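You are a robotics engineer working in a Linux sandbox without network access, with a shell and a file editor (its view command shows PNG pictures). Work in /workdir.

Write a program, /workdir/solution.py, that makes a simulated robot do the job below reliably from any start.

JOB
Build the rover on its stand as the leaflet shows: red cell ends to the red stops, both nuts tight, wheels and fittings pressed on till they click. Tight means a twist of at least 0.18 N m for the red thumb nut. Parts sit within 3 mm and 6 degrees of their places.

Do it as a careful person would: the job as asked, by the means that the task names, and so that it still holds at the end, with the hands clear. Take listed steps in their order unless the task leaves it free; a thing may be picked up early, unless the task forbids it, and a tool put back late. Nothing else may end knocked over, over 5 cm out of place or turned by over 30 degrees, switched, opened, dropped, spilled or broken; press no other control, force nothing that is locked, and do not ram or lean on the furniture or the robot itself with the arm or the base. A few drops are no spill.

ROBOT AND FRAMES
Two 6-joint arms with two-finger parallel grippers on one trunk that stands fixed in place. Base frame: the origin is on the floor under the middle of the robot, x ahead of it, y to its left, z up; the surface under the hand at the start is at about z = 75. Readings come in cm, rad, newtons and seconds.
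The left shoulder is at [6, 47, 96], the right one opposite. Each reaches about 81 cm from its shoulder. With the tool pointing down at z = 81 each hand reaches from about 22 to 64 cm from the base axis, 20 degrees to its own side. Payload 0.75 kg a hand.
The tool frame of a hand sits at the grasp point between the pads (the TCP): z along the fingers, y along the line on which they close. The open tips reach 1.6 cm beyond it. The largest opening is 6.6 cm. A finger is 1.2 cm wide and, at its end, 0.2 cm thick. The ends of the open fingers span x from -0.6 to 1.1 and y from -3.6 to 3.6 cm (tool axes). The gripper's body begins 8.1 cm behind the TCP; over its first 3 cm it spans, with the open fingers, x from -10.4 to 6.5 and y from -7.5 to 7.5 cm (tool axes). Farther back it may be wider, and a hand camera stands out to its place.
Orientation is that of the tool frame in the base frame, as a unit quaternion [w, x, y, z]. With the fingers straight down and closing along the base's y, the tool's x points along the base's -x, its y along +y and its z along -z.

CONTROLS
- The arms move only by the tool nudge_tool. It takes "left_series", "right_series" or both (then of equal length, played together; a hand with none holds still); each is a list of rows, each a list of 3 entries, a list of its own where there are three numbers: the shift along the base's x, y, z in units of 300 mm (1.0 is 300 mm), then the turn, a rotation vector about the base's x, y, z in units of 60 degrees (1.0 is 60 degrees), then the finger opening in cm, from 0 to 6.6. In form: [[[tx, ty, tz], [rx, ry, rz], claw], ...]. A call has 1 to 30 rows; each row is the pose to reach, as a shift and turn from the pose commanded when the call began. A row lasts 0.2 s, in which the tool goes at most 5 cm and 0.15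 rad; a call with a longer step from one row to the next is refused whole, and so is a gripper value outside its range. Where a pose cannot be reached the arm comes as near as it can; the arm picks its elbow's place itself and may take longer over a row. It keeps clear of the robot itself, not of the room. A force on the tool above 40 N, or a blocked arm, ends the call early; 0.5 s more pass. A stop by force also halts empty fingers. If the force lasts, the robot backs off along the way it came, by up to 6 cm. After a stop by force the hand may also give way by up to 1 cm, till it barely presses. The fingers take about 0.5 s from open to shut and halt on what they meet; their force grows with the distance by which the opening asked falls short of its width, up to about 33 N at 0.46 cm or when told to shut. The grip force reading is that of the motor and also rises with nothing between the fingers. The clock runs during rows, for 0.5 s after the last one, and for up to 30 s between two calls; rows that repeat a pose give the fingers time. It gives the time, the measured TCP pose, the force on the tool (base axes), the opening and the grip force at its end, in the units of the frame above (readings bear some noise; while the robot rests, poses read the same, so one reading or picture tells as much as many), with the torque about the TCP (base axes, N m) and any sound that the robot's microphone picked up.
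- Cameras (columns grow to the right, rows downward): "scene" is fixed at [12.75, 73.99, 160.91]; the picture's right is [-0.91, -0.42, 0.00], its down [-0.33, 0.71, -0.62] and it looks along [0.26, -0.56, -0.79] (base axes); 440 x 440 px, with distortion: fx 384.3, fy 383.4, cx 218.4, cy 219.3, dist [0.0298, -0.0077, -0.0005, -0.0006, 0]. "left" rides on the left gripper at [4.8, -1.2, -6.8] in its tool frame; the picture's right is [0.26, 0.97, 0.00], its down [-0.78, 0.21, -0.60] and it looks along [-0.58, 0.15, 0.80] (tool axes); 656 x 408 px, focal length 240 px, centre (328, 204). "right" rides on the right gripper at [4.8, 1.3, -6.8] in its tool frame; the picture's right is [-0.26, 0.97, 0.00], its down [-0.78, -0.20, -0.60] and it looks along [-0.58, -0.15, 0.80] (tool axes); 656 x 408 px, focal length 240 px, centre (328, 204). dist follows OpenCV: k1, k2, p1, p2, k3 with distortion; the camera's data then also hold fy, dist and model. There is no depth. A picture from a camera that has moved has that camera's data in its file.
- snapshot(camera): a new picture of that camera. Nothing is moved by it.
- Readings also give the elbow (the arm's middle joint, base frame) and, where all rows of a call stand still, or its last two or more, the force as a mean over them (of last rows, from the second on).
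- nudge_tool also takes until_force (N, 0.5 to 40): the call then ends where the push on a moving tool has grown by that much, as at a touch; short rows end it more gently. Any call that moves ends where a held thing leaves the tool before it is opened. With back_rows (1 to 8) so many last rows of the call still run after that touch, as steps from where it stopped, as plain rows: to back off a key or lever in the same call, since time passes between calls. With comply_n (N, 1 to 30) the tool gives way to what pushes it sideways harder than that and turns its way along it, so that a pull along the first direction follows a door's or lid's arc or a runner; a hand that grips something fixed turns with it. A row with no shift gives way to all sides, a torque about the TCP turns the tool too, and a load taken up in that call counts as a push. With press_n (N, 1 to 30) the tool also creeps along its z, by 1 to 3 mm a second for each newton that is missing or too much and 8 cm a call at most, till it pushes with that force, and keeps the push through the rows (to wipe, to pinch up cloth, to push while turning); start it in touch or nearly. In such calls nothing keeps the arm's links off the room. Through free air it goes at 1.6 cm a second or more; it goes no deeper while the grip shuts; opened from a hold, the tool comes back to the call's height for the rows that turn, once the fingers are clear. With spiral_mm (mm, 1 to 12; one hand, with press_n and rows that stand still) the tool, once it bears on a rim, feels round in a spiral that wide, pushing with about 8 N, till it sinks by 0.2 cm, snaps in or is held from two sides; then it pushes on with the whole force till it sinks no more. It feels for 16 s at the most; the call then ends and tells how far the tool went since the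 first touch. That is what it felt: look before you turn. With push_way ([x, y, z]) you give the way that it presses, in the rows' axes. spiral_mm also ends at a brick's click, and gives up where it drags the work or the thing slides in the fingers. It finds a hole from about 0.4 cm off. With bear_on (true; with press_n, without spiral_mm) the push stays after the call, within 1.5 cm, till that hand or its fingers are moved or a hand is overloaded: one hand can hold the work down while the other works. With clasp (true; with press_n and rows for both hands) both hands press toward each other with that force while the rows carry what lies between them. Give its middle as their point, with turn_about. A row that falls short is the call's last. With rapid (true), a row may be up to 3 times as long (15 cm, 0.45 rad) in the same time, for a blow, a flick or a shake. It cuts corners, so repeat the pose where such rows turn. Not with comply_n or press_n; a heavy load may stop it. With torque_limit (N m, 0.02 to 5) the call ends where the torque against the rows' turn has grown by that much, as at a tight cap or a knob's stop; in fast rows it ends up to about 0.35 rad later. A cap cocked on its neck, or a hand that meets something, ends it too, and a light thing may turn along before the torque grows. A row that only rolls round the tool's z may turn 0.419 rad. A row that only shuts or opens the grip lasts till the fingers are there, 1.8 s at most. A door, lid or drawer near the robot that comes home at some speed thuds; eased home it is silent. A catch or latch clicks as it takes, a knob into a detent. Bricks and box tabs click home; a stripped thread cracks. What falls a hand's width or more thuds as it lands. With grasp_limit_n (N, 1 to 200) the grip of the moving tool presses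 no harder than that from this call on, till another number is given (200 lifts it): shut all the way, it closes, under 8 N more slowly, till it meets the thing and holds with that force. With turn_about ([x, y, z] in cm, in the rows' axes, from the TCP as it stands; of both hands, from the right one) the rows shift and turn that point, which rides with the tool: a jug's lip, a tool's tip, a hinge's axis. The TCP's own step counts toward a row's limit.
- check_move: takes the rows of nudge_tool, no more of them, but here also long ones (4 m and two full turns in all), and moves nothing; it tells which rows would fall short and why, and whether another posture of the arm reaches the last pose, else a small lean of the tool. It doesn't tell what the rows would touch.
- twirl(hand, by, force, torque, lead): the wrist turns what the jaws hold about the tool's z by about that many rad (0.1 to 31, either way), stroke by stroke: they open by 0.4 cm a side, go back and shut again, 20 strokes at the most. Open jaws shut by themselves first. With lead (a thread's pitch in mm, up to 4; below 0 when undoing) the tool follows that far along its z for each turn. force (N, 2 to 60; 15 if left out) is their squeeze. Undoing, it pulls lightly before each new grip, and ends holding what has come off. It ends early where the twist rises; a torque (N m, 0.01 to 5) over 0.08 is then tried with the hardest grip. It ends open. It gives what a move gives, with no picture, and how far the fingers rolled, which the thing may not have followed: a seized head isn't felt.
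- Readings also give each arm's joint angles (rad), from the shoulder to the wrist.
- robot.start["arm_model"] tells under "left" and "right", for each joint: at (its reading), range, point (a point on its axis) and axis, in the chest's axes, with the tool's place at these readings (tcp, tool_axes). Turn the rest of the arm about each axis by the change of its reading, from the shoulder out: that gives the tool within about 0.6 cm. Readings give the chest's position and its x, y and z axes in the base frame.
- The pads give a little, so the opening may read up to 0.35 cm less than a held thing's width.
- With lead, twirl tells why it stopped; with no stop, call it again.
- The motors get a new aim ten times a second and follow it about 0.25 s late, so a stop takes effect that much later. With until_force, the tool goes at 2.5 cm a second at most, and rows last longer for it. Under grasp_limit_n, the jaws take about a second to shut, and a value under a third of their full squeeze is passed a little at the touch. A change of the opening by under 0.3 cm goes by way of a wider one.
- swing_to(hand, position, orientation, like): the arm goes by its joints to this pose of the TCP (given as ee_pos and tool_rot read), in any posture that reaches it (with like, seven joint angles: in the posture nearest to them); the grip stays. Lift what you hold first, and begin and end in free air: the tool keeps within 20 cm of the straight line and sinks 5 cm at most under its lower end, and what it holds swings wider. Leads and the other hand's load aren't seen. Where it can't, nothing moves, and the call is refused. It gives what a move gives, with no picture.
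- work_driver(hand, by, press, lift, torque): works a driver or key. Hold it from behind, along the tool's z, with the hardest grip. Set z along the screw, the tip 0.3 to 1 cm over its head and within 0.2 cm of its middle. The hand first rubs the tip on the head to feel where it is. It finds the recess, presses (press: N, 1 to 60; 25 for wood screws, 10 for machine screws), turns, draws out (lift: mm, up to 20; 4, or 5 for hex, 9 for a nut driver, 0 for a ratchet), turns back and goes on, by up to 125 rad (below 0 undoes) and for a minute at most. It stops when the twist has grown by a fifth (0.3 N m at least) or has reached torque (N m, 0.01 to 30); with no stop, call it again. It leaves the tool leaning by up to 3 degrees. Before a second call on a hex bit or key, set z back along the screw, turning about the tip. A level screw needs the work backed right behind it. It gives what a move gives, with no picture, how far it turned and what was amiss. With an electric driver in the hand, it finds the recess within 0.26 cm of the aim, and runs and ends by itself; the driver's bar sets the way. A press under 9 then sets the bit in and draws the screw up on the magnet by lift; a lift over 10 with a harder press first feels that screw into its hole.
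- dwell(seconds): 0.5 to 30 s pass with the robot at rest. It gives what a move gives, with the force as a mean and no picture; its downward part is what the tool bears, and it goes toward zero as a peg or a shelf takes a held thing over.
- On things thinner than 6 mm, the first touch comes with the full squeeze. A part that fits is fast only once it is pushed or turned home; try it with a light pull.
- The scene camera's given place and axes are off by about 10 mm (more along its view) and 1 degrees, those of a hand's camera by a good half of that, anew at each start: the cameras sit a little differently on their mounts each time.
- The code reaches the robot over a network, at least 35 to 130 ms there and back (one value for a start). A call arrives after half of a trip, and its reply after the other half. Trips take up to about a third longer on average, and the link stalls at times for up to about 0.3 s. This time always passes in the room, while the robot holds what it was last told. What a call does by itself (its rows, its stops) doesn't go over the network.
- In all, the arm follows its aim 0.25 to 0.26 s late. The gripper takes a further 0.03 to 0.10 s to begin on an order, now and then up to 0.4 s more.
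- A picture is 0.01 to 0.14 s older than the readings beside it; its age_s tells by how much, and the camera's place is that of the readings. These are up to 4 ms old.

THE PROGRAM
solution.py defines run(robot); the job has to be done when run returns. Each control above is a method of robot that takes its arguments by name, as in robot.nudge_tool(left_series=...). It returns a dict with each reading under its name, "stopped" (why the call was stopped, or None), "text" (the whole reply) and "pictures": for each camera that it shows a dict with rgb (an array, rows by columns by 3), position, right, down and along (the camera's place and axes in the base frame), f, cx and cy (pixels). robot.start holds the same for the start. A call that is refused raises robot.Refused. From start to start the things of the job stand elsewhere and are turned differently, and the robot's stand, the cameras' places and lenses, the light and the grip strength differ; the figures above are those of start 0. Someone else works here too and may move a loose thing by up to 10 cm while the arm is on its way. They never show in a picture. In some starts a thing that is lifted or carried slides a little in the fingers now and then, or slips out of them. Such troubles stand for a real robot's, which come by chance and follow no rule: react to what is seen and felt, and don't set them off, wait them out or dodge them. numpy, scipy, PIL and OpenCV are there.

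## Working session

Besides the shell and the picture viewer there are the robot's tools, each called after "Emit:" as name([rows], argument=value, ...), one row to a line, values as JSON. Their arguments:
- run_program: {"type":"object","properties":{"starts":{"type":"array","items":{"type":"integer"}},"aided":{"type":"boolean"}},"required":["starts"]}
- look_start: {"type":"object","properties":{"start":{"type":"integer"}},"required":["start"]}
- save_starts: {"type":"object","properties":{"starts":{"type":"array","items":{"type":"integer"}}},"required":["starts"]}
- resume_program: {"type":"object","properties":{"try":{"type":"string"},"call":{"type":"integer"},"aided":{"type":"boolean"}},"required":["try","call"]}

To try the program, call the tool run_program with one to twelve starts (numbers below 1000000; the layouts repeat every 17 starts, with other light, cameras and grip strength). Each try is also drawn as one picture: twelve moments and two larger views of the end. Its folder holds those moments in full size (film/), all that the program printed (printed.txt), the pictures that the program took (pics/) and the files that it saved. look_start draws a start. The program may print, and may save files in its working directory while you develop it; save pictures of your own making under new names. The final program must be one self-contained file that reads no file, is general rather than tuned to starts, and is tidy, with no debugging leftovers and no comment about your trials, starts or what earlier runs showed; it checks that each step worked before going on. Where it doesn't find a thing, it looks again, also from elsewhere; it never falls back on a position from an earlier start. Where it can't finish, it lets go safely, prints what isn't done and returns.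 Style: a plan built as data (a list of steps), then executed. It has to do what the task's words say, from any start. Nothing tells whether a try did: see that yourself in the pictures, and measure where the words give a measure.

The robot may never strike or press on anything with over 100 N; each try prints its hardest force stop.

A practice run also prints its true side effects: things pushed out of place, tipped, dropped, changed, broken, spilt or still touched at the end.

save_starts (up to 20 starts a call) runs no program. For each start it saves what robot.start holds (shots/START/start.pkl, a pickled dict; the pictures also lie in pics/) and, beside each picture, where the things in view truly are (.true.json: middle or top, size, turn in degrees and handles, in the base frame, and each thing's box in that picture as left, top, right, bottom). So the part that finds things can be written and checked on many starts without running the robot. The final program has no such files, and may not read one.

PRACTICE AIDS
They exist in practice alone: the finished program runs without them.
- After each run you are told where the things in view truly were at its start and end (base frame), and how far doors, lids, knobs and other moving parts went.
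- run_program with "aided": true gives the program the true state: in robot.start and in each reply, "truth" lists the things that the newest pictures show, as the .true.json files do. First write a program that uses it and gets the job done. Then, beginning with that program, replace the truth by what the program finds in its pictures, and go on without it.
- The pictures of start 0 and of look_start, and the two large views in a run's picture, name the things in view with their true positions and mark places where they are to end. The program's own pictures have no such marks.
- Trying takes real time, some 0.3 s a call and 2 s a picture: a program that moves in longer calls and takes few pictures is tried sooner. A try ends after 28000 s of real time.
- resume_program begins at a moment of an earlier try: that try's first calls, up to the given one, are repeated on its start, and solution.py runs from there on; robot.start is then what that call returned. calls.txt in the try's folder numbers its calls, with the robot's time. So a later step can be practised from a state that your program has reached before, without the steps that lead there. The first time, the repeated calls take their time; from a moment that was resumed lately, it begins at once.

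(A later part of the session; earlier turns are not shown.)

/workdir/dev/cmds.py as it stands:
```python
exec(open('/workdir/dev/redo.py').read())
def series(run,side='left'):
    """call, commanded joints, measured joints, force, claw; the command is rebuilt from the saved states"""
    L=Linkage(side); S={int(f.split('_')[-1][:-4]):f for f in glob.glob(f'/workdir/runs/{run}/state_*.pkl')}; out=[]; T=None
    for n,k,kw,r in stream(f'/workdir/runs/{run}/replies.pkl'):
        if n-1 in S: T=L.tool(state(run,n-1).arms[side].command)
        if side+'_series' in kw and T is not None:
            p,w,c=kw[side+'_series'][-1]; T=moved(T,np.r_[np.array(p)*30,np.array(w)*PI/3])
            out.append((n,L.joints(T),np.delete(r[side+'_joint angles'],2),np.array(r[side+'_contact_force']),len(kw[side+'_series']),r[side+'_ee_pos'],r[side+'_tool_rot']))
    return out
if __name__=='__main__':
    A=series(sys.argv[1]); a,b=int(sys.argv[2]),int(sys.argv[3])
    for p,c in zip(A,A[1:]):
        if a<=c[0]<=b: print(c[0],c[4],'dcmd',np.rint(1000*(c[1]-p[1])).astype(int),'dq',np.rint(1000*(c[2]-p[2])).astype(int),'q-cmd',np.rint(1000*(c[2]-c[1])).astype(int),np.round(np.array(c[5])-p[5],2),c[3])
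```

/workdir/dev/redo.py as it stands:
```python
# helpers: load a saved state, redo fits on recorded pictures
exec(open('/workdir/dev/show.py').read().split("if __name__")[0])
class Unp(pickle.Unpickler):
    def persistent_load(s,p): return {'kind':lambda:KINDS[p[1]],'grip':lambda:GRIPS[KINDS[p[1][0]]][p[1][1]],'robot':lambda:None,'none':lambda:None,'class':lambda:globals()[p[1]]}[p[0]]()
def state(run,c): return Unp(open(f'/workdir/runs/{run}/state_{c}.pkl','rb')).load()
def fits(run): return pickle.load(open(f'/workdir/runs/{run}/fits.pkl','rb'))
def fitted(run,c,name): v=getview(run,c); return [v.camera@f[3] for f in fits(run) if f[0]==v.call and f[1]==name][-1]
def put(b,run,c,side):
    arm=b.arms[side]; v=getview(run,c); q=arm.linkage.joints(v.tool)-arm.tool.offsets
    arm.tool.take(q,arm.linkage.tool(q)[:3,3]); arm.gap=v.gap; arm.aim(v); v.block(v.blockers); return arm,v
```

View /workdir/runs/036_start22/film.png

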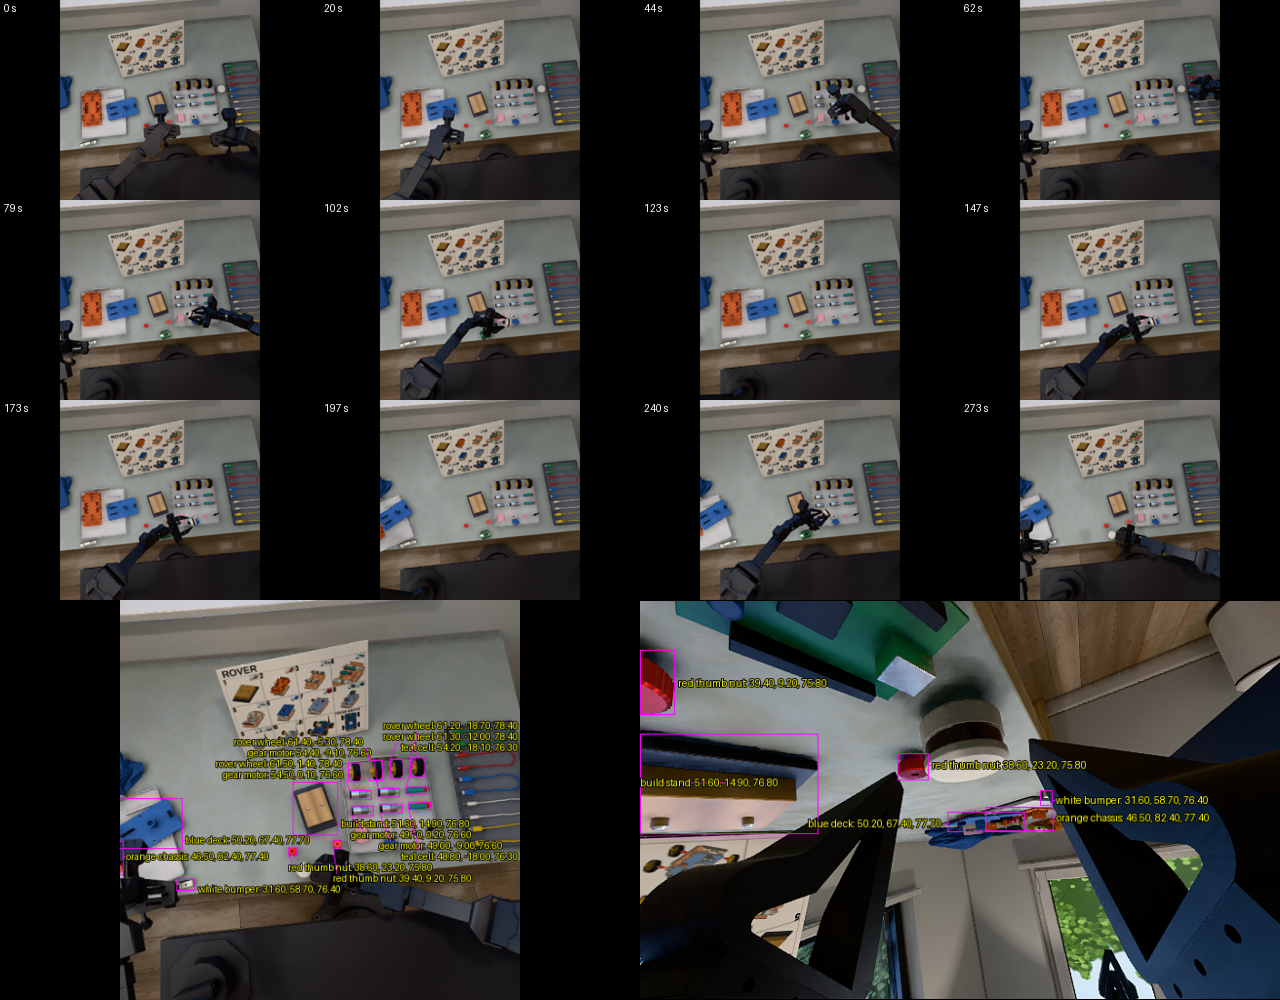

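```bash
cd /workdir && f() { awk -F'[][ ]' -v a=$2 -v b=$3 '$2>=a && $2<=b' runs/$1/log.txt | cut -c1-170 | grep -v "weigh\|things \|see \(chassis\|deck\|bumper\|motor\|wheel\|cell\|antenna\|nut\|lidar\|stand\)"; }; f 036_start20 22 104 | head -48; echo; f 036_start23 22 146 | grep -v "settled" | head -70
```

```text
[22 52s] STATE over rss 199 MB
[22 52s] route board [33.37 19.93 76.09] left grip 5 lean 15 relay the other hand
[24 62s]   see board True q1.31 sh1.00 n247 d [-0.04 -0.09 -0.11] [ 0.4 -0.3  0.3]
[26 64s]   see board True q1.34 sh1.00 n313 d [-0.   -0.02 -0.04] [0.  0.1 0. ]
[28 66s]   settled [-0.03  0.01 -0.03] [-0.1  0.2 -0. ] F [-0.9  0.9  0.5]
[31 69s]   settled [ 0.09 -0.1   0.02] [-0.1 -0.1 -0. ] F [-2.3  2.   1.1]
[32 70s]   jaws left (0,) gap 4.7
[36 83s]   see board True q0.94 sh0.99 n391 d [-0.06  0.04 -0.03] [-0.4  0.1 -0.2]
[36 83s] route board [37.36 -0.86 92.99] right grip 81 lean 75 relay None
[38 90s]   see board None q0.55 sh1.00 n218 d [0. 0. 0.] [0. 0. 0.]
[38 90s]   see board True q0.55 sh1.00 n218 d [-0.01 -0.18 -0.12] [-0.5 -0.3  0.1]
[40 92s]   see board True q0.68 sh1.00 n231 d [ 0.01 -0.06 -0.03] [-0.9 -0.3 -0. ]
[41 93s]   settled [ 0.01  0.03 -0.04] [ 0.2 -0.2 -0.3] F [-0.8 -1.   0.4]
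[43 95s]   settled [-0.01 -0.03  0.12] [ 0.1 -0.1  0.3] F [-0.5 -0.9 -1.2]
[44 101s]   jaws right (0,) gap 4.93
[45 106s]   jaws left (6.0,) gap 4.96
[48 122s] TROUBLE over the board slipped out check_grip < set_down < lay
[51 124s]   jaws right (6.0,) gap 6.0
[55 135s]   see sensor False q0.01 sh1.00 n72 d [0. 0. 0.] [0. 0. 0.]
[58 144s]   see sensor False q0.03 sh1.00 n90 d [0. 0. 0.] [0. 0. 0.]
[58 144s] recovered board [38.85 -4.01 76.87] z [0.19 0.02 0.98]
[58 144s] route sensor [38.54  0.37 76.45] left grip 52 lean 30 relay [38.85 69.   75.94]
[61 157s]   see sensor False q0.01 sh1.00 n108 d [0. 0. 0.] [0. 0. 0.]
[61 157s]   see board True q1.22 sh0.94 n241 d [ 0.03 -0.06 -0.  ] [-1.1 -0.1  0.1]
[61 157s] relocate sensor False [38.57  0.34 76.43]
[61 157s]   see sensor False q0.01 sh1.00 n107 d [0. 0. 0.] [0. 0. 0.]
[63 162s]   see sensor False q0.01 sh1.00 n67 d [0. 0. 0.] [0. 0. 0.]
[63 162s]   see board True q1.05 sh1.00 n152 d [-0.07 -0.01 -0.06] [ 0.  -0.1 -0.2]
[65 167s]   see sensor False q0.01 sh1.00 n77 d [0. 0. 0.] [0. 0. 0.]
[65 167s]   see board True q1.16 sh1.00 n161 d [-0.06 -0.03 -0.03] [-0.1  0.1 -0.2]
[67 173s]   see sensor False q0.01 sh1.00 n72 d [0. 0. 0.] [0. 0. 0.]
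[67 173s]   see board True q1.10 sh1.00 n122 d [-0.05 -0.14  0.04] [ 0.3  0.  -0. ]
[69 178s]   see sensor False q0.00 sh1.00 n72 d [0. 0. 0.] [0. 0. 0.]
[69 178s]   see board True q1.05 sh1.00 n101 d [-0.01  0.01 -0.01] [-0.  -0.1 -0. ]
[71 182s]   see sensor False q0.01 sh1.00 n91 d [0. 0. 0.] [0. 0. 0.]
[71 182s]   see board True q1.18 sh1.00 n184 d [-0.01 -0.04 -0.06] [ 0.1 -0.  -0. ]
[73 187s]   see sensor False q0.01 sh1.00 n67 d [0. 0. 0.] [0. 0. 0.]
[73 187s]   see board True q1.05 sh1.00 n127 d [-0.01 -0.04 -0.04] [-0.1  0.1 -0.1]
[102 250s]   see sensor True q0.95 sh1.00 n101 d [ 0.38  0.24 -0.45] [-1.2 -2.  -1.4]
[102 250s] TROUBLE over the sensor isn't where it was recover < take < fetch < free < fetch < lay
[104 252s]   jaws left (6.55,) gap 6.55

[25 59s] STATE over rss 238 MB
[25 59s] route sensor [ 36.24 -32.31  75.65] right grip 45 lean 20 relay the other hand
[27 76s]   see sensor True q1.39 sh1.00 n102 d [ 0.06  0.08 -0.01] [0.4 0.4 0.4]
[29 77s]   see sensor True q1.04 sh1.00 n140 d [-0.01 -0.01 -0.04] [0.1 0.4 0.2]
[34 83s]   jaws right (0,) gap 1.97
[38 96s]   see sensor True q1.05 sh0.98 n140 d [0.04 0.03 0.06] [ 1.9 -1.6  0.3]
[38 96s] route sensor [36.94  1.49 91.36] left grip 87 lean 69 relay None
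[40 103s]   see sensor True q0.97 sh0.99 n148 d [-0.6   0.14  0.08] [ 1.1  0.7 -0.4]
[42 105s]   see sensor True q1.18 sh0.99 n182 d [-0.05 -0.02 -0.08] [0.2 0.6 0.1]
[54 118s]   jaws left (0,) gap 0.0
[55 119s]   jaws left (2.9,) gap 2.89
[56 121s] TROUBLE over the fingers don't close on the sensor alone take < hand_over < fetch < lay
[61 138s]    ! nudge_tool None ['right hand out of reach, approached as far as the arm can: row 10 (row 10: joint 2 at its end (1 is at the shoulder); short by 1.1 cm and
[61 138s] TROUBLE over the right arm stopped: right hand out of reach, approached as far as the arm can go < travel < set_down < lay
[63 140s]    ! nudge_tool None ['right hand out of reach, approached as far as the arm can: row 1 (row 1: joint 2 at its end (1 is at the shoulder); short by 1.9 cm and 0
[65 146s]   see sensor True q1.25 sh0.98 n187 d [ 0.36  0.06 -1.1 ] [-5.5 27.3 -0.5]
[68 151s]   bore [-0.19 -0.17 -0.4 ] [-0.3  0.6 -0.1] F [ 0.  -0.8  6.1] gap 1.97
[69 153s]   jaws right (3.3,) gap 3.29
[70 155s] route sensor [ 36.43 -32.09  75.88] right grip 45 lean 20 relay the other hand
[72 162s]   see sensor True q1.29 sh1.00 n94 d [-0.35  0.03  0.1 ] [ 0.1 -0.   1.8]
[74 164s]   see sensor True q1.13 sh1.00 n141 d [-0.   -0.01  0.03] [-0.1  0.4  0.2]
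[77 168s]   jaws right (0,) gap 1.99
[81 180s]   see sensor True q1.08 sh0.97 n156 d [0.23 0.12 0.15] [ 1.  -0.9 -0.7]
[81 180s] route sensor [36.84  1.49 91.35] left grip 81 lean 70 relay None
[83 188s]   see sensor True q0.76 sh1.00 n127 d [-0.06  0.04  0.02] [0.1 0.5 0. ]
[85 190s]   see sensor True q0.90 sh1.00 n148 d [-0.05 -0.01 -0.02] [0.4 0.5 0. ]
[91 201s]   jaws left (0,) gap 2.57
[92 203s]   jaws left (2.9,) gap 2.88
[93 204s] TROUBLE over the fingers don't close on the sensor alone take < hand_over < fetch < lay
[99 219s]   see sensor True q0.96 sh0.99 n155 d [ 0.03  0.   -0.07] [-0.8  1.  -0.1]
[101 222s]   bore [ 0.11  0.   -0.16] [ 0.2 -0.4 -0.1] F [0.4 0.1 9.3] gap 1.99
[102 225s]   jaws right (3.3,) gap 3.3
[103 226s] route sensor [ 36.51 -32.04  75.66] right grip 45 lean 21 relay the other hand
[105 233s]   see sensor True q1.31 sh1.00 n115 d [-0.07 -0.02  0.01] [ 0.2 -0.4  0.2]
[107 235s]   see sensor True q1.35 sh1.00 n142 d [ 0.    0.03 -0.03] [ 0.2 -0.1 -0.1]
[111 240s]   jaws right (0,) gap 1.98
[115 253s]   see sensor True q1.08 sh0.99 n139 d [ 0.08 -0.08  0.06] [ 0.1 -1.1  0.6]
[115 253s] route sensor [36.8   1.43 91.39] left grip 85 lean 91 relay None
[117 261s]   see sensor True q0.91 sh1.00 n154 d [-0.    0.01 -0.1 ] [-0.2  0.7  0.1]
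[119 262s]   see sensor True q1.05 sh0.99 n181 d [-0.02  0.02 -0.09] [-0.1  0.8  0.1]
[132 277s]   jaws left (0,) gap 1.46
[133 278s]   jaws right (3.3,) gap 3.27
[138 296s]   see sensor True q0.78 sh0.97 n184 d [-0.19 -0.22  0.56] [ 1.2 -1.  -0.2]
[140 299s]   bore [-0.05 -0.08  0.04] [-0.1 -0.1  0. ] F [0.5 1.8 3.5] gap 1.46
[141 300s]   jaws left (2.9,) gap 2.86
[142 301s] LAID [32.6  80.08 75.64] [-1.  0.  0.]
[142 301s] STATE back rss 238 MB
[146 311s] recovered sensor [32.53 80.34 75.57] z [-1.   -0.01  0.  ]
[146 311s] TROUBLE back no grip takes the sensor to its place route < fetch < <lambda>
```

```bash
cd /workdir && grep "settled" runs/036_start23/log.txt | cut -c1-110; python dev/cmds.py 036_start23 43 53 | cut -c1-160; awk -F'[][ ]' '$2>=102 && $2<=171' runs/036_start20/log.txt | cut -c1-170 | grep  "route\|jaws\|recovered\|settled" ; python dev/show.py 036_start20 40. 55. 58. 102.
```

```text
[31 80s]   settled [ 0.04  0.06 -0.  ] [0.1 0.  0.1] F [-2.6 -1.2  0.3]
[33 82s]   settled [-0.08 -0.07 -0.09] [ 0.1  0.1 -0.1] F [-2.4 -0.4 -1. ]
[43 106s]   settled [-0.04 -0.02  0.08] [ 0.1 -0.3 -0.2] F [-3.   1.5  1.7]
[53 117s]   settled [-0.08 -0.13  0.11] [-0.2 -0.1 -0.2] F [ 4.6  2.9 -0.8]
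[67 150s]   settled [ 0.03  0.13 -0.06] [ 0.2 -0.2  0. ] F [-1.1 -0.4  0.6]
[75 165s]   settled [-0.02  0.03  0.05] [0.1 0.2 0.1] F [ 1.2  0.1 -0.5]
[76 166s]   settled [-0.04 -0.1  -0.01] [0.1 0.2 0.1] F [ 0.4 -0.3  1.6]
[86 191s]   settled [-0.1  -0.07 -0.05] [ 0.2  0.2 -0.2] F [-2.1  1.2  1.5]
[90 196s]   settled [-0.   -0.04  0.02] [-0.1  0.2  0.2] F [-0.7  0.9 -0.4]
[100 221s]   settled [ 0.15 -0.1  -0.01] [ 0.2 -0.2 -0.4] F [0.5 1.  0.2]
[108 236s]   settled [-0.09  0.02 -0.15] [-0.3  0.2 -0.1] F [ 1.  -0.1  1.3]
[110 239s]   settled [-0.02  0.08  0.  ] [ 0.1  0.1 -0.1] F [1.2 1.1 0.4]
[120 264s]   settled [ 0.03 -0.03  0.06] [-0.3 -0.5  0. ] F [-1.7  1.4  1.3]
[131 276s]   settled [-0.36 -0.3   0.18] [-0.2  0.  -0.7] F [ 2.9  1.4 -1.9]
[139 297s]   settled [-0.01 -0.03  0.1 ] [ 0.  -0.1  0.2] F [0.1 1.2 1.8]
43 2 dcmd [  8  15  -4  25  -6 -19] dq [  4  19  -3  30  -5 -21] q-cmd [-1 11 19 -2 -2 -2] [ 0.15 -0.37 -0.48] [-3.   1.5  1.7]
44 4 dcmd [ 40  27 -28  24 -30   4] dq [ 24  21 -26  21 -26   0] q-cmd [-17   5  21  -5   2  -6] [ 0.09 -1.26 -0.4 ] [-2.   6.7  2.2]
45 2 dcmd [ 7  1 -1 -1 -2  3] dq [ 4  2 -2  0 -6  2] q-cmd [-21   5  20  -4  -2  -7] [-0.01 -0.07 -0.07] [-2.6  6.2  2.6]
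46 2 dcmd [ 6  1  6  1  1 -6] dq [ 1  0  0  0 -3  0] q-cmd [-26   4  14  -5  -6  -1] [-0.05 -0.08 -0.03] [0.9 4.5 1.6]
47 2 dcmd [ 5  1 -6 -1  2  0] dq [ 2  1 -2  0  2 -2] q-cmd [-28   4  18  -4  -5  -2] [-0.04 -0.07 -0.08] [-1.2  4.9  2.5]
48 2 dcmd [  4 -11  12   0   0   7] dq [0 2 0 0 0 0] q-cmd [-32  17   6  -4  -6 -10] [-0.04 -0.01 -0.03] [ 2.   4.2 -1.1]
49 2 dcmd [ 4  0 -6  0  0  1] dq [ 2  0  0 -2  0  4] q-cmd [-34  17  11  -6  -6  -6] [-0.08 -0.04 -0.02] [ 2.6  4.  -0.5]
50 2 dcmd [ 3  0  6  1  0 -7] dq [ 0  0  0  0  0 -4] q-cmd [-38  17   6  -7  -6  -4] [-0.05 -0.05 -0.01] [ 2.8  4.6 -0.1]
51 2 dcmd [ 3  0 -6  1  1  7] dq [ 3  0  0  2 -2  0] q-cmd [-37  17  11  -6  -9 -10] [-0.11 -0.08  0.  ] [ 2.7  4.4 -1.3]
52 2 dcmd [ 2  0 -6 -3  1  1] dq [ 2  0 -2 -7  2  7] q-cmd [-37  17  15 -10  -8  -4] [-0.1  -0.01 -0.01] [ 0.2  5.3 -0.9]
53 2 dcmd [ 2  0 12  5  0 -7] dq [ 0  0  4  5  0 -3] q-cmd [-39  17   7 -10  -8   0] [-0.09 -0.03 -0.03] [ 4.6  2.9 -0.8]
[104 252s]   jaws left (6.55,) gap 6.55
[106 254s] route board [38.93 -4.12 76.94] right grip 62 lean 19 relay the other hand
[114 271s]   settled [-0.09 -0.08 -0.03] [-0.2  0.3  0.1] F [ 1.9  4.3 -1.6]
[116 274s]   settled [-0.05  0.08 -0.12] [ 0.   0.  -0.1] F [-1.8 -2.9  1.4]
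[117 275s]   jaws right (0,) gap 5.87
[121 287s] route board [37.42  1.08 93.78] left grip 71 lean 74 relay None
[126 296s]   settled [0.01 0.05 0.06] [ 0.1 -0.1  0. ] F [-2.3  2.4  1.1]
[130 300s]   settled [ 0.06  0.02 -0.02] [0.2 0.1 0.2] F [ 1.2 -1.1 -0.6]
[131 301s]   jaws left (0,) gap 4.65
[132 303s]   jaws right (6.6,) gap 6.61
[137 318s]   settled [-0.08  0.1   0.23] [-0.2  0.  -0.1] F [0.7 0.7 2.2]
[139 322s]   jaws left (6.0,) gap 5.97
[144 331s] recovered board [32.05 80.19 76.1 ] z [-0.06  0.05 -1.  ]
[144 331s] route board [32.05 80.19 76.1 ] left grip 70 lean 16 relay the other hand
[149 341s]   settled [ 0.02 -0.1  -0.12] [-0.3  0.  -0. ] F [-0.9 -0.7  0.1]
[150 343s]   settled [-0.01 -0.07 -0.07] [-0.1 -0.1 -0.1] F [-0.6 -0.1  1.8]
[151 344s]   jaws left (0,) gap 4.64
[155 359s] route board [37.17 -0.84 91.62] right grip 8 lean 57 relay None
[160 365s]   settled [-0.02  0.03  0.09] [-0.2 -0.1  0.1] F [-2.5 -2.3  1.1]
[161 367s]   settled [-0.04  0.08  0.04] [-0.3 -0.3  0.3] F [-2.6 -1.7  0.5]
[162 368s]   jaws right (0,) gap 4.75
[163 369s]   jaws left (6.0,) gap 6.03
[168 385s]   settled [ 0.13 -0.05  0.1 ] [-0.   0.1 -0.1] F [-2.1 -4.3  0.5]
[170 388s]   jaws right (6.0,) gap 5.99
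```

View /workdir/v.png

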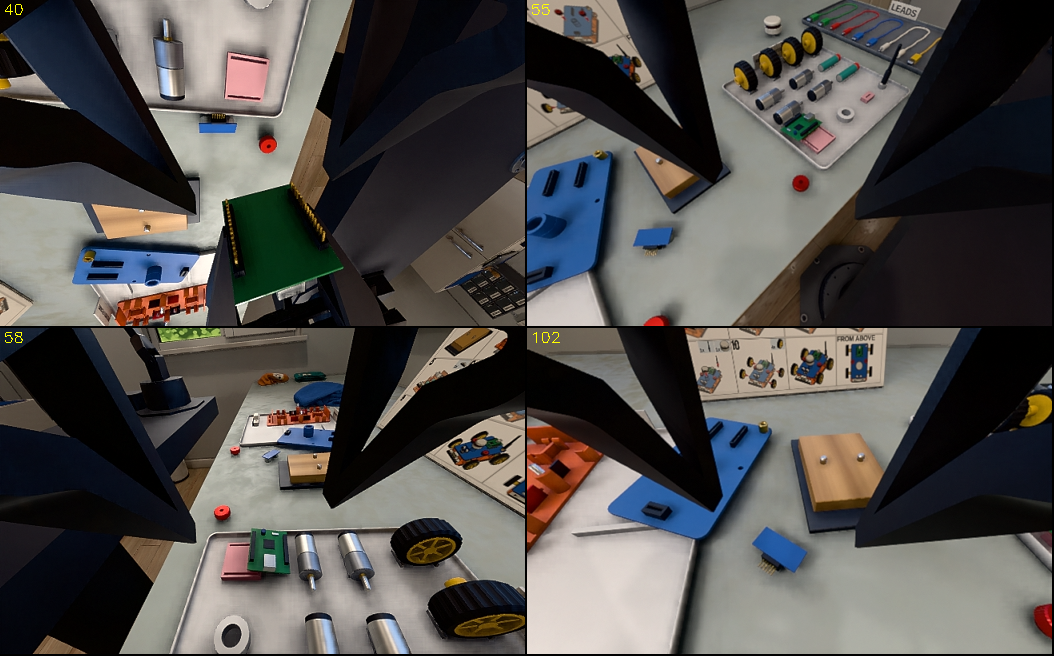

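```bash
cd /workdir; wc -l src/*.py; cat src/g_planner.py
```

```text
   255 src/a_geometry.py
   145 src/b_parts.py
   330 src/c_vision.py
    83 src/d_robot.py
   450 src/e_world.py
    45 src/e_zchart.py
   146 src/f_arm.py
   172 src/g_planner.py
   545 src/h_skills.py
   471 src/i_plan.py
    49 src/j_run.py
  2691 total


# ---------------------------------------------------------------- grips, and room for the hand

X, Y, Z = np.eye(3)
SPINS = np.array([rot_z(k * PI / 20) for k in range(40)])


@functools.cache
def hand_shape(gap):
    solids = fingers(gap) + knuckles(gap) + HAND_BODY
    return np.array([s.planes for s in solids]), np.concatenate([s.corners for s in solids])


def clearance(tool, gap, points):
    """How far some points are from the fingers and from the rest of the hand."""
    local = (points - tool[:3, 3]) @ tool[:3, :3]
    local = local[(np.abs(local[:, :2]) < (13, 10)).all(1) & (local[:, 2] < 3.5) & (local[:, 2] > -26)]
    planes = hand_shape(round(gap, 1))[0]
    distance = (local @ planes[..., :3].reshape(-1, 3).T + planes[..., 3].ravel()).reshape(-1, len(planes), 6).max(2)
    return distance[:, :2].min(initial=2), distance[:, 2:].min(initial=2.5)


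def headroom(tools, gap):
    """How high the fingers and the rest of the hand are over the table."""
    heights = tools[..., 2, :3] @ hand_shape(round(gap, 1))[1].T + tools[..., 2, 3:] - TABLE
    return heights[..., :16].min(-1), heights[..., 16:].min(-1)


def crowding(finger_room, body_room):
    cost = 2 * ramp(finger_room, 0.35, 0) ** 2 + 3 * ramp(body_room, 2.2, 0.4) ** 2
    return np.where((finger_room > 0) & (body_room > 0.4), cost, np.inf)


class Grip:
    """A way to hold a thing: the tool's pose in the thing's frame, the thing's width there and the opening before."""

    def __init__(self, tool, width, opening, cost):
        self.tool, self.width, self.opening, self.cost = tool, width, opening, cost


def grips(point, closing, approach, width, depth, leans=(0, 15, -15, 30, -30), room=0.6, cost=0.0, tip=TIP):
    """Grips whose tips pass a point by some depth, leaning about the line on which they close."""
    out = []
    for lean, sign in itertools.product(leans, SIGNS):
        y, z = sign * np.array(closing, float), turn(np.array(closing) * lean * DEG) @ approach
        tool = pose(point + depth * z, np.array([np.cross(y, z), y, z]).T) @ pose(-tip)
        out.append(Grip(tool, width, min(width + 2 * room, WIDEST), cost + (lean / 40) ** 2))
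    return out


WIDE, FEW = (0, 15, -15, 30, -30, 42, -42), (0, 20, -20, 38, -38)
FITTING_GRIPS = {
    STAND: grips((0, 0, 0.45), Y, -Z, 5.15, 0.33, (0, 8, -8), 0.55),
    CHASSIS: [g for s in SIGNS for g in grips((6.2 * s, 0, 1.35), X, -Z, 3.3, 0, (0, 15, -15), 0.3)],
    MOTOR: grips((0, 0, 2.6), Y, X, 2.44, 0.5, WIDE, 0.45) + grips((0, 0, 2.6), Y, Z, 2.44, 0.5, (45, -45), cost=1)[:2]
    + grips((0, 0, 3.6), Y, -Z, 2.5, 0.5, (45,), cost=1),
    CELL: grips((0, 0, 3.25), Y, X, 1.8, 0.4, WIDE, 0.5) + grips((0, 0, 3.6), Y, -Z, 1.8, 0.4, (45,), cost=1),
    BUMPER: [g for lean in WIDE + (50, -50) for g in grips((np.clip(0.2 - lean / 75, 0.2, 0.6), 0, 1.95), Y, -Z, 3.16, 0, [lean])],
    DECK: [g for a in range(0, 180, 30) for g in grips((2.4, 0, 1.5), rot_z(a * DEG)[:3, 0], -Z, 2.56, 0.3)],
    NUT: grips((0, 0, 1.0), Y, -Z, 2.55, 0.3, (0, 6, -6, 12, -12, 24, -24, 40, -40, 49, -49), tip=TIP * Z),
    SENSOR: grips((-0.54, 0, 2.15), Y, -Z, 4.5, 0.55, (0, 20, -20, 35, 45, 55, 70, 90, 135, -70, -90, -110), 0.45)
    + grips((-0.54, 0, 2.45), Y, -Z, 4.5, 0.45, (-42, -48, -52), 0.45, -1)
    + grips((-0.54, 0, 1.6), Y, -Z, 4.5, 0.35, (-123, -132, -141), 0.45, -8)
    + grips((0.3, 0, 2.15), Y, -Z, 4.45, 0.3, (42, 50, 58), 0.45, 4)
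    + [g for s in SIGNS for g in grips((-0.54, 1.75 * s, 2.15), Z, X, 2.1, 0.5, s * np.array([0, -20, -33, -42, -50]), cost=1.5)]
    + [g for s in SIGNS for g in grips((-0.54, 0, 2.15), unit([0, 4.5, 2.1 * s]), X, 4.9, 0.5, (42, -42, 50.5, -50.5), cost=3)],
    BOARD: [g for x in (0, -1.5, 1.5) for g in grips((x, 0, 1.19), Y, -Z, 4.8, 0.45, WIDE + (49, -49), cost=abs(x) / 2)]
    + grips((0, 0, 1.19), X, -Z, 6.0, 0.45, WIDE, cost=4),
    ANTENNA: grips((0, 0, 2.5), Y, -Z, 1.2, 0.4, WIDE + (55, -55, 70, -70), 0.8),
    LIDAR: grips((0, 0, 2.0), Y, -Z, 4.76, 0.45, WIDE + (50, -50)),
    WHEEL: grips((0, 0, 2.3), Y, X, 5.88, 0.4, (0, 8, -8, 15, -15, 22, -22, 30, -30, 42, -42, 55, -55, 90, -90))
    + grips((-2.55, 0, 2.3), Z, X, 2.2, 0.55, (0, 20, -20, 40, -40), 0.5, 0.8),
}
# By its top end the antenna is offered to the other hand.
OFFER = grips((0, 0, 7.0), Y, -Z, 0.7, 0.45, (-55,), 0.9)[0]
# These only take a thing up, as when it has fallen against another or on its back.
SPARE_GRIPS = {
    MOTOR: [g for z in (0.8, 4.5) for g in grips((0, 0, z), Y, X, 2.46, 0.45, FEW, 0.4, 5)],
    CELL: [g for z in (0.9, 5.6) for g in grips((0, 0, z), Y, X, 1.8, 0.35, FEW, 0.4, 5)],
    BUMPER: [g for s in SIGNS for g in grips((0.33, 3.7 * s, 0.68), X, Z, 2.23, 0.4, FEW[:3], cost=5)]
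    + [g for s in SIGNS for t in SIGNS for g in grips((0.05, 3.7 * s, 0.68), Z, t * X, 1.37, 0.25, FEW[:3], cost=5)],
    NUT: grips((0, 0, 0.95), Y, Z, 2.55, 0.25, FEW, cost=5, tip=TIP * Z) + grips((0, 0, 1.1), Y, X, 2.55, 0.3, FEW, cost=5),
    SENSOR: [g for s in SIGNS for g in grips((0.3, 1.32 * s, 2.15), Z, -X, 1.7, 0.45, FEW[:3], cost=5)]
    + grips((0, 0, 0.75), Y, Z, 1.8, 0.28, FEW[:3], cost=5),
    BOARD: [g for x in (-1.3, 1.3) for g in grips((x, 0, 1.19), Y, Z, 4.8, 0.35, FEW, cost=5)],
    ANTENNA: [OFFER] + grips((0, 0, 6.0), Y, X, 0.75, 0.15, FEW, 0.8, 5),
    LIDAR: grips((0, 0, 1.5), Y, Z, 4.76, 0.45, FEW, cost=5) + grips((0, 0, 2.2), Y, X, 4.76, 0.45, FEW, cost=5),
}
GRIPS = {kind: FITTING_GRIPS[kind] + SPARE_GRIPS.get(kind, []) for kind in KIT}


@functools.cache
def hand_kind(gap):
    """A hand as a thing that the other one must keep clear of."""
    return Kind("hand", 0, fingers(gap) + knuckles(gap) + HAND_BODY, "black", 1, [])


def hand_pose(arm, kind, grip, where, obstacles, run_up=None):
    """The least cost of holding a thing at some pose by some grip, and the tool's pose for that."""
    tools = where @ (SPINS if kind.round else SPINS[:1]) @ grip.tool
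    back = tools.copy()
    back[:, :3, 3] -= 3.5 * tools[:, :3, 2] if run_up is None else run_up
    costs = strain(arm.tool.joints_for(tools)) + 0.3 * strain(arm.tool.joints_for(back)) + grip.cost / 2
    costs += 2.5 * (1 + tools[:, 2, 2]) + crowding(*headroom(tools, grip.opening))
    costs += 1.5 * ramp(unit(tools[:, :3, :3] @ (arm.mount[:3, 3] - TIP))[:, 2], 0.6, 0.1)
    best = np.inf, None
    for k in np.argsort(costs):
        if costs[k] >= best[0]:
            break
        room = np.minimum(clearance(tools[k], grip.opening, obstacles), clearance(back[k], grip.opening, obstacles))
        if run_up is None and 0 < room[0] and room[1] <= 0.4:
            steeper = tools[k], tools[k] @ shift(z=-2), shift(z=2) @ back[k]
            room = np.min([clearance(tool, grip.opening, obstacles) for tool in steeper], 0)
        if costs[k] + crowding(*room) < best[0]:
            best = costs[k] + crowding(*room), tools[k]
    return best


def joint_way(arm, postures):
    """Rows along straight lines of the joints, from the present posture through some others."""
    path = [arm.joints]
    for posture in postures:
        start = path[-1]
        tools = [arm.linkage.tool(start + (posture - start) * share) for share in np.linspace(0, 1, 7)]
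        steps = np.array([step_between(a, b) for a, b in zip(tools, tools[1:])])
        count = int(6 * max(np.linalg.norm(steps[:, :3], axis=1).max() / 4.2, np.linalg.norm(steps[:, 3:], axis=1).max() / 0.13)) + 1
        path += [start + (posture - start) * (k + 1) / count for k in range(count)]
    return np.array(path[1:-1] + [path[-1] + (path[-2] - path[-1]) * share for share in (0.4, 0.1, 0)])


def way_room(arm, path, obstacles, height=0.8):
    """For each posture on a path, how far the hand and what it holds stay from some points and from a height over the table."""
    rooms = []
    for posture in path:
        tool = arm.tool.pose_at(posture)
        room = min(*clearance(tool, max(arm.gap, arm.claw), obstacles), *headroom(tool, WIDEST))
        if arm.held is not None:
            kind, where = arm.held.kind, tool @ arm.held.local
            near = obstacles[np.linalg.norm(obstacles - carry(where, kind.middle), axis=1) < kind.size + 2.5]
            room = min(room, kind.hull.distance(carry(inv(where), near)).min(initial=2.5) - 0.2,
                       carry(where, kind.hull.corners)[:, 2].min() - TABLE - height)
        rooms.append(room)
    return np.array(rooms)


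def plan_way(arm, target, obstacles):
    """A path of postures to a tool pose that keeps clear of some points, over them if need be."""
    goal, best = arm.tool.joints_for(target), (-np.inf, None)
    ends, end_rooms = np.array([arm.pose[:2, 3], target[:2, 3]]), way_room(arm, [arm.joints, goal], obstacles) - 0.1
    inward = unit((arm.linkage.shoulder - (target[:3, 3] + arm.pose[:3, 3]) / 2) * [1, 1, 0])
    for rise, pull in ((0, 0), (2, 0), (5, 0), (9, 0), (5, 6), (13, 6), (9, 13), (16, 13)):
        level = max(target[2, 3], arm.pose[2, 3]) + rise
        vias = []
        for end in (arm.pose, target) if rise else ():
            for extra in (0, 2, 4, 7, 10):
                via = arm.tool.joints_for(pose((pull + extra) * inward + (level - end[2, 3]) * UP) @ end)
                if np.isfinite(strain(via)):
                    vias.append(via)
                    break
        path = joint_way(arm, vias + [goal])
        fine = np.concatenate([path, (path + np.r_[[arm.joints], path[:-1]]) / 2])
        away = np.linalg.norm(np.array([arm.tool.pose_at(posture)[:2, 3] for posture in fine])[:, None] - ends, axis=2)
        rooms = way_room(arm, fine, obstacles)
        margin = (rooms - np.minimum((end_rooms + 0.25 * away).min(1), 1.9)).min()
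        if margin >= 0:
            return path
        if rooms.min() >= min(*end_rooms, 0.5):
            best = max(best, (margin, path), key=lambda entry: entry[0])
    if best[1] is None:
        raise Trouble("no clear way for the hand")
    return best[1]
```

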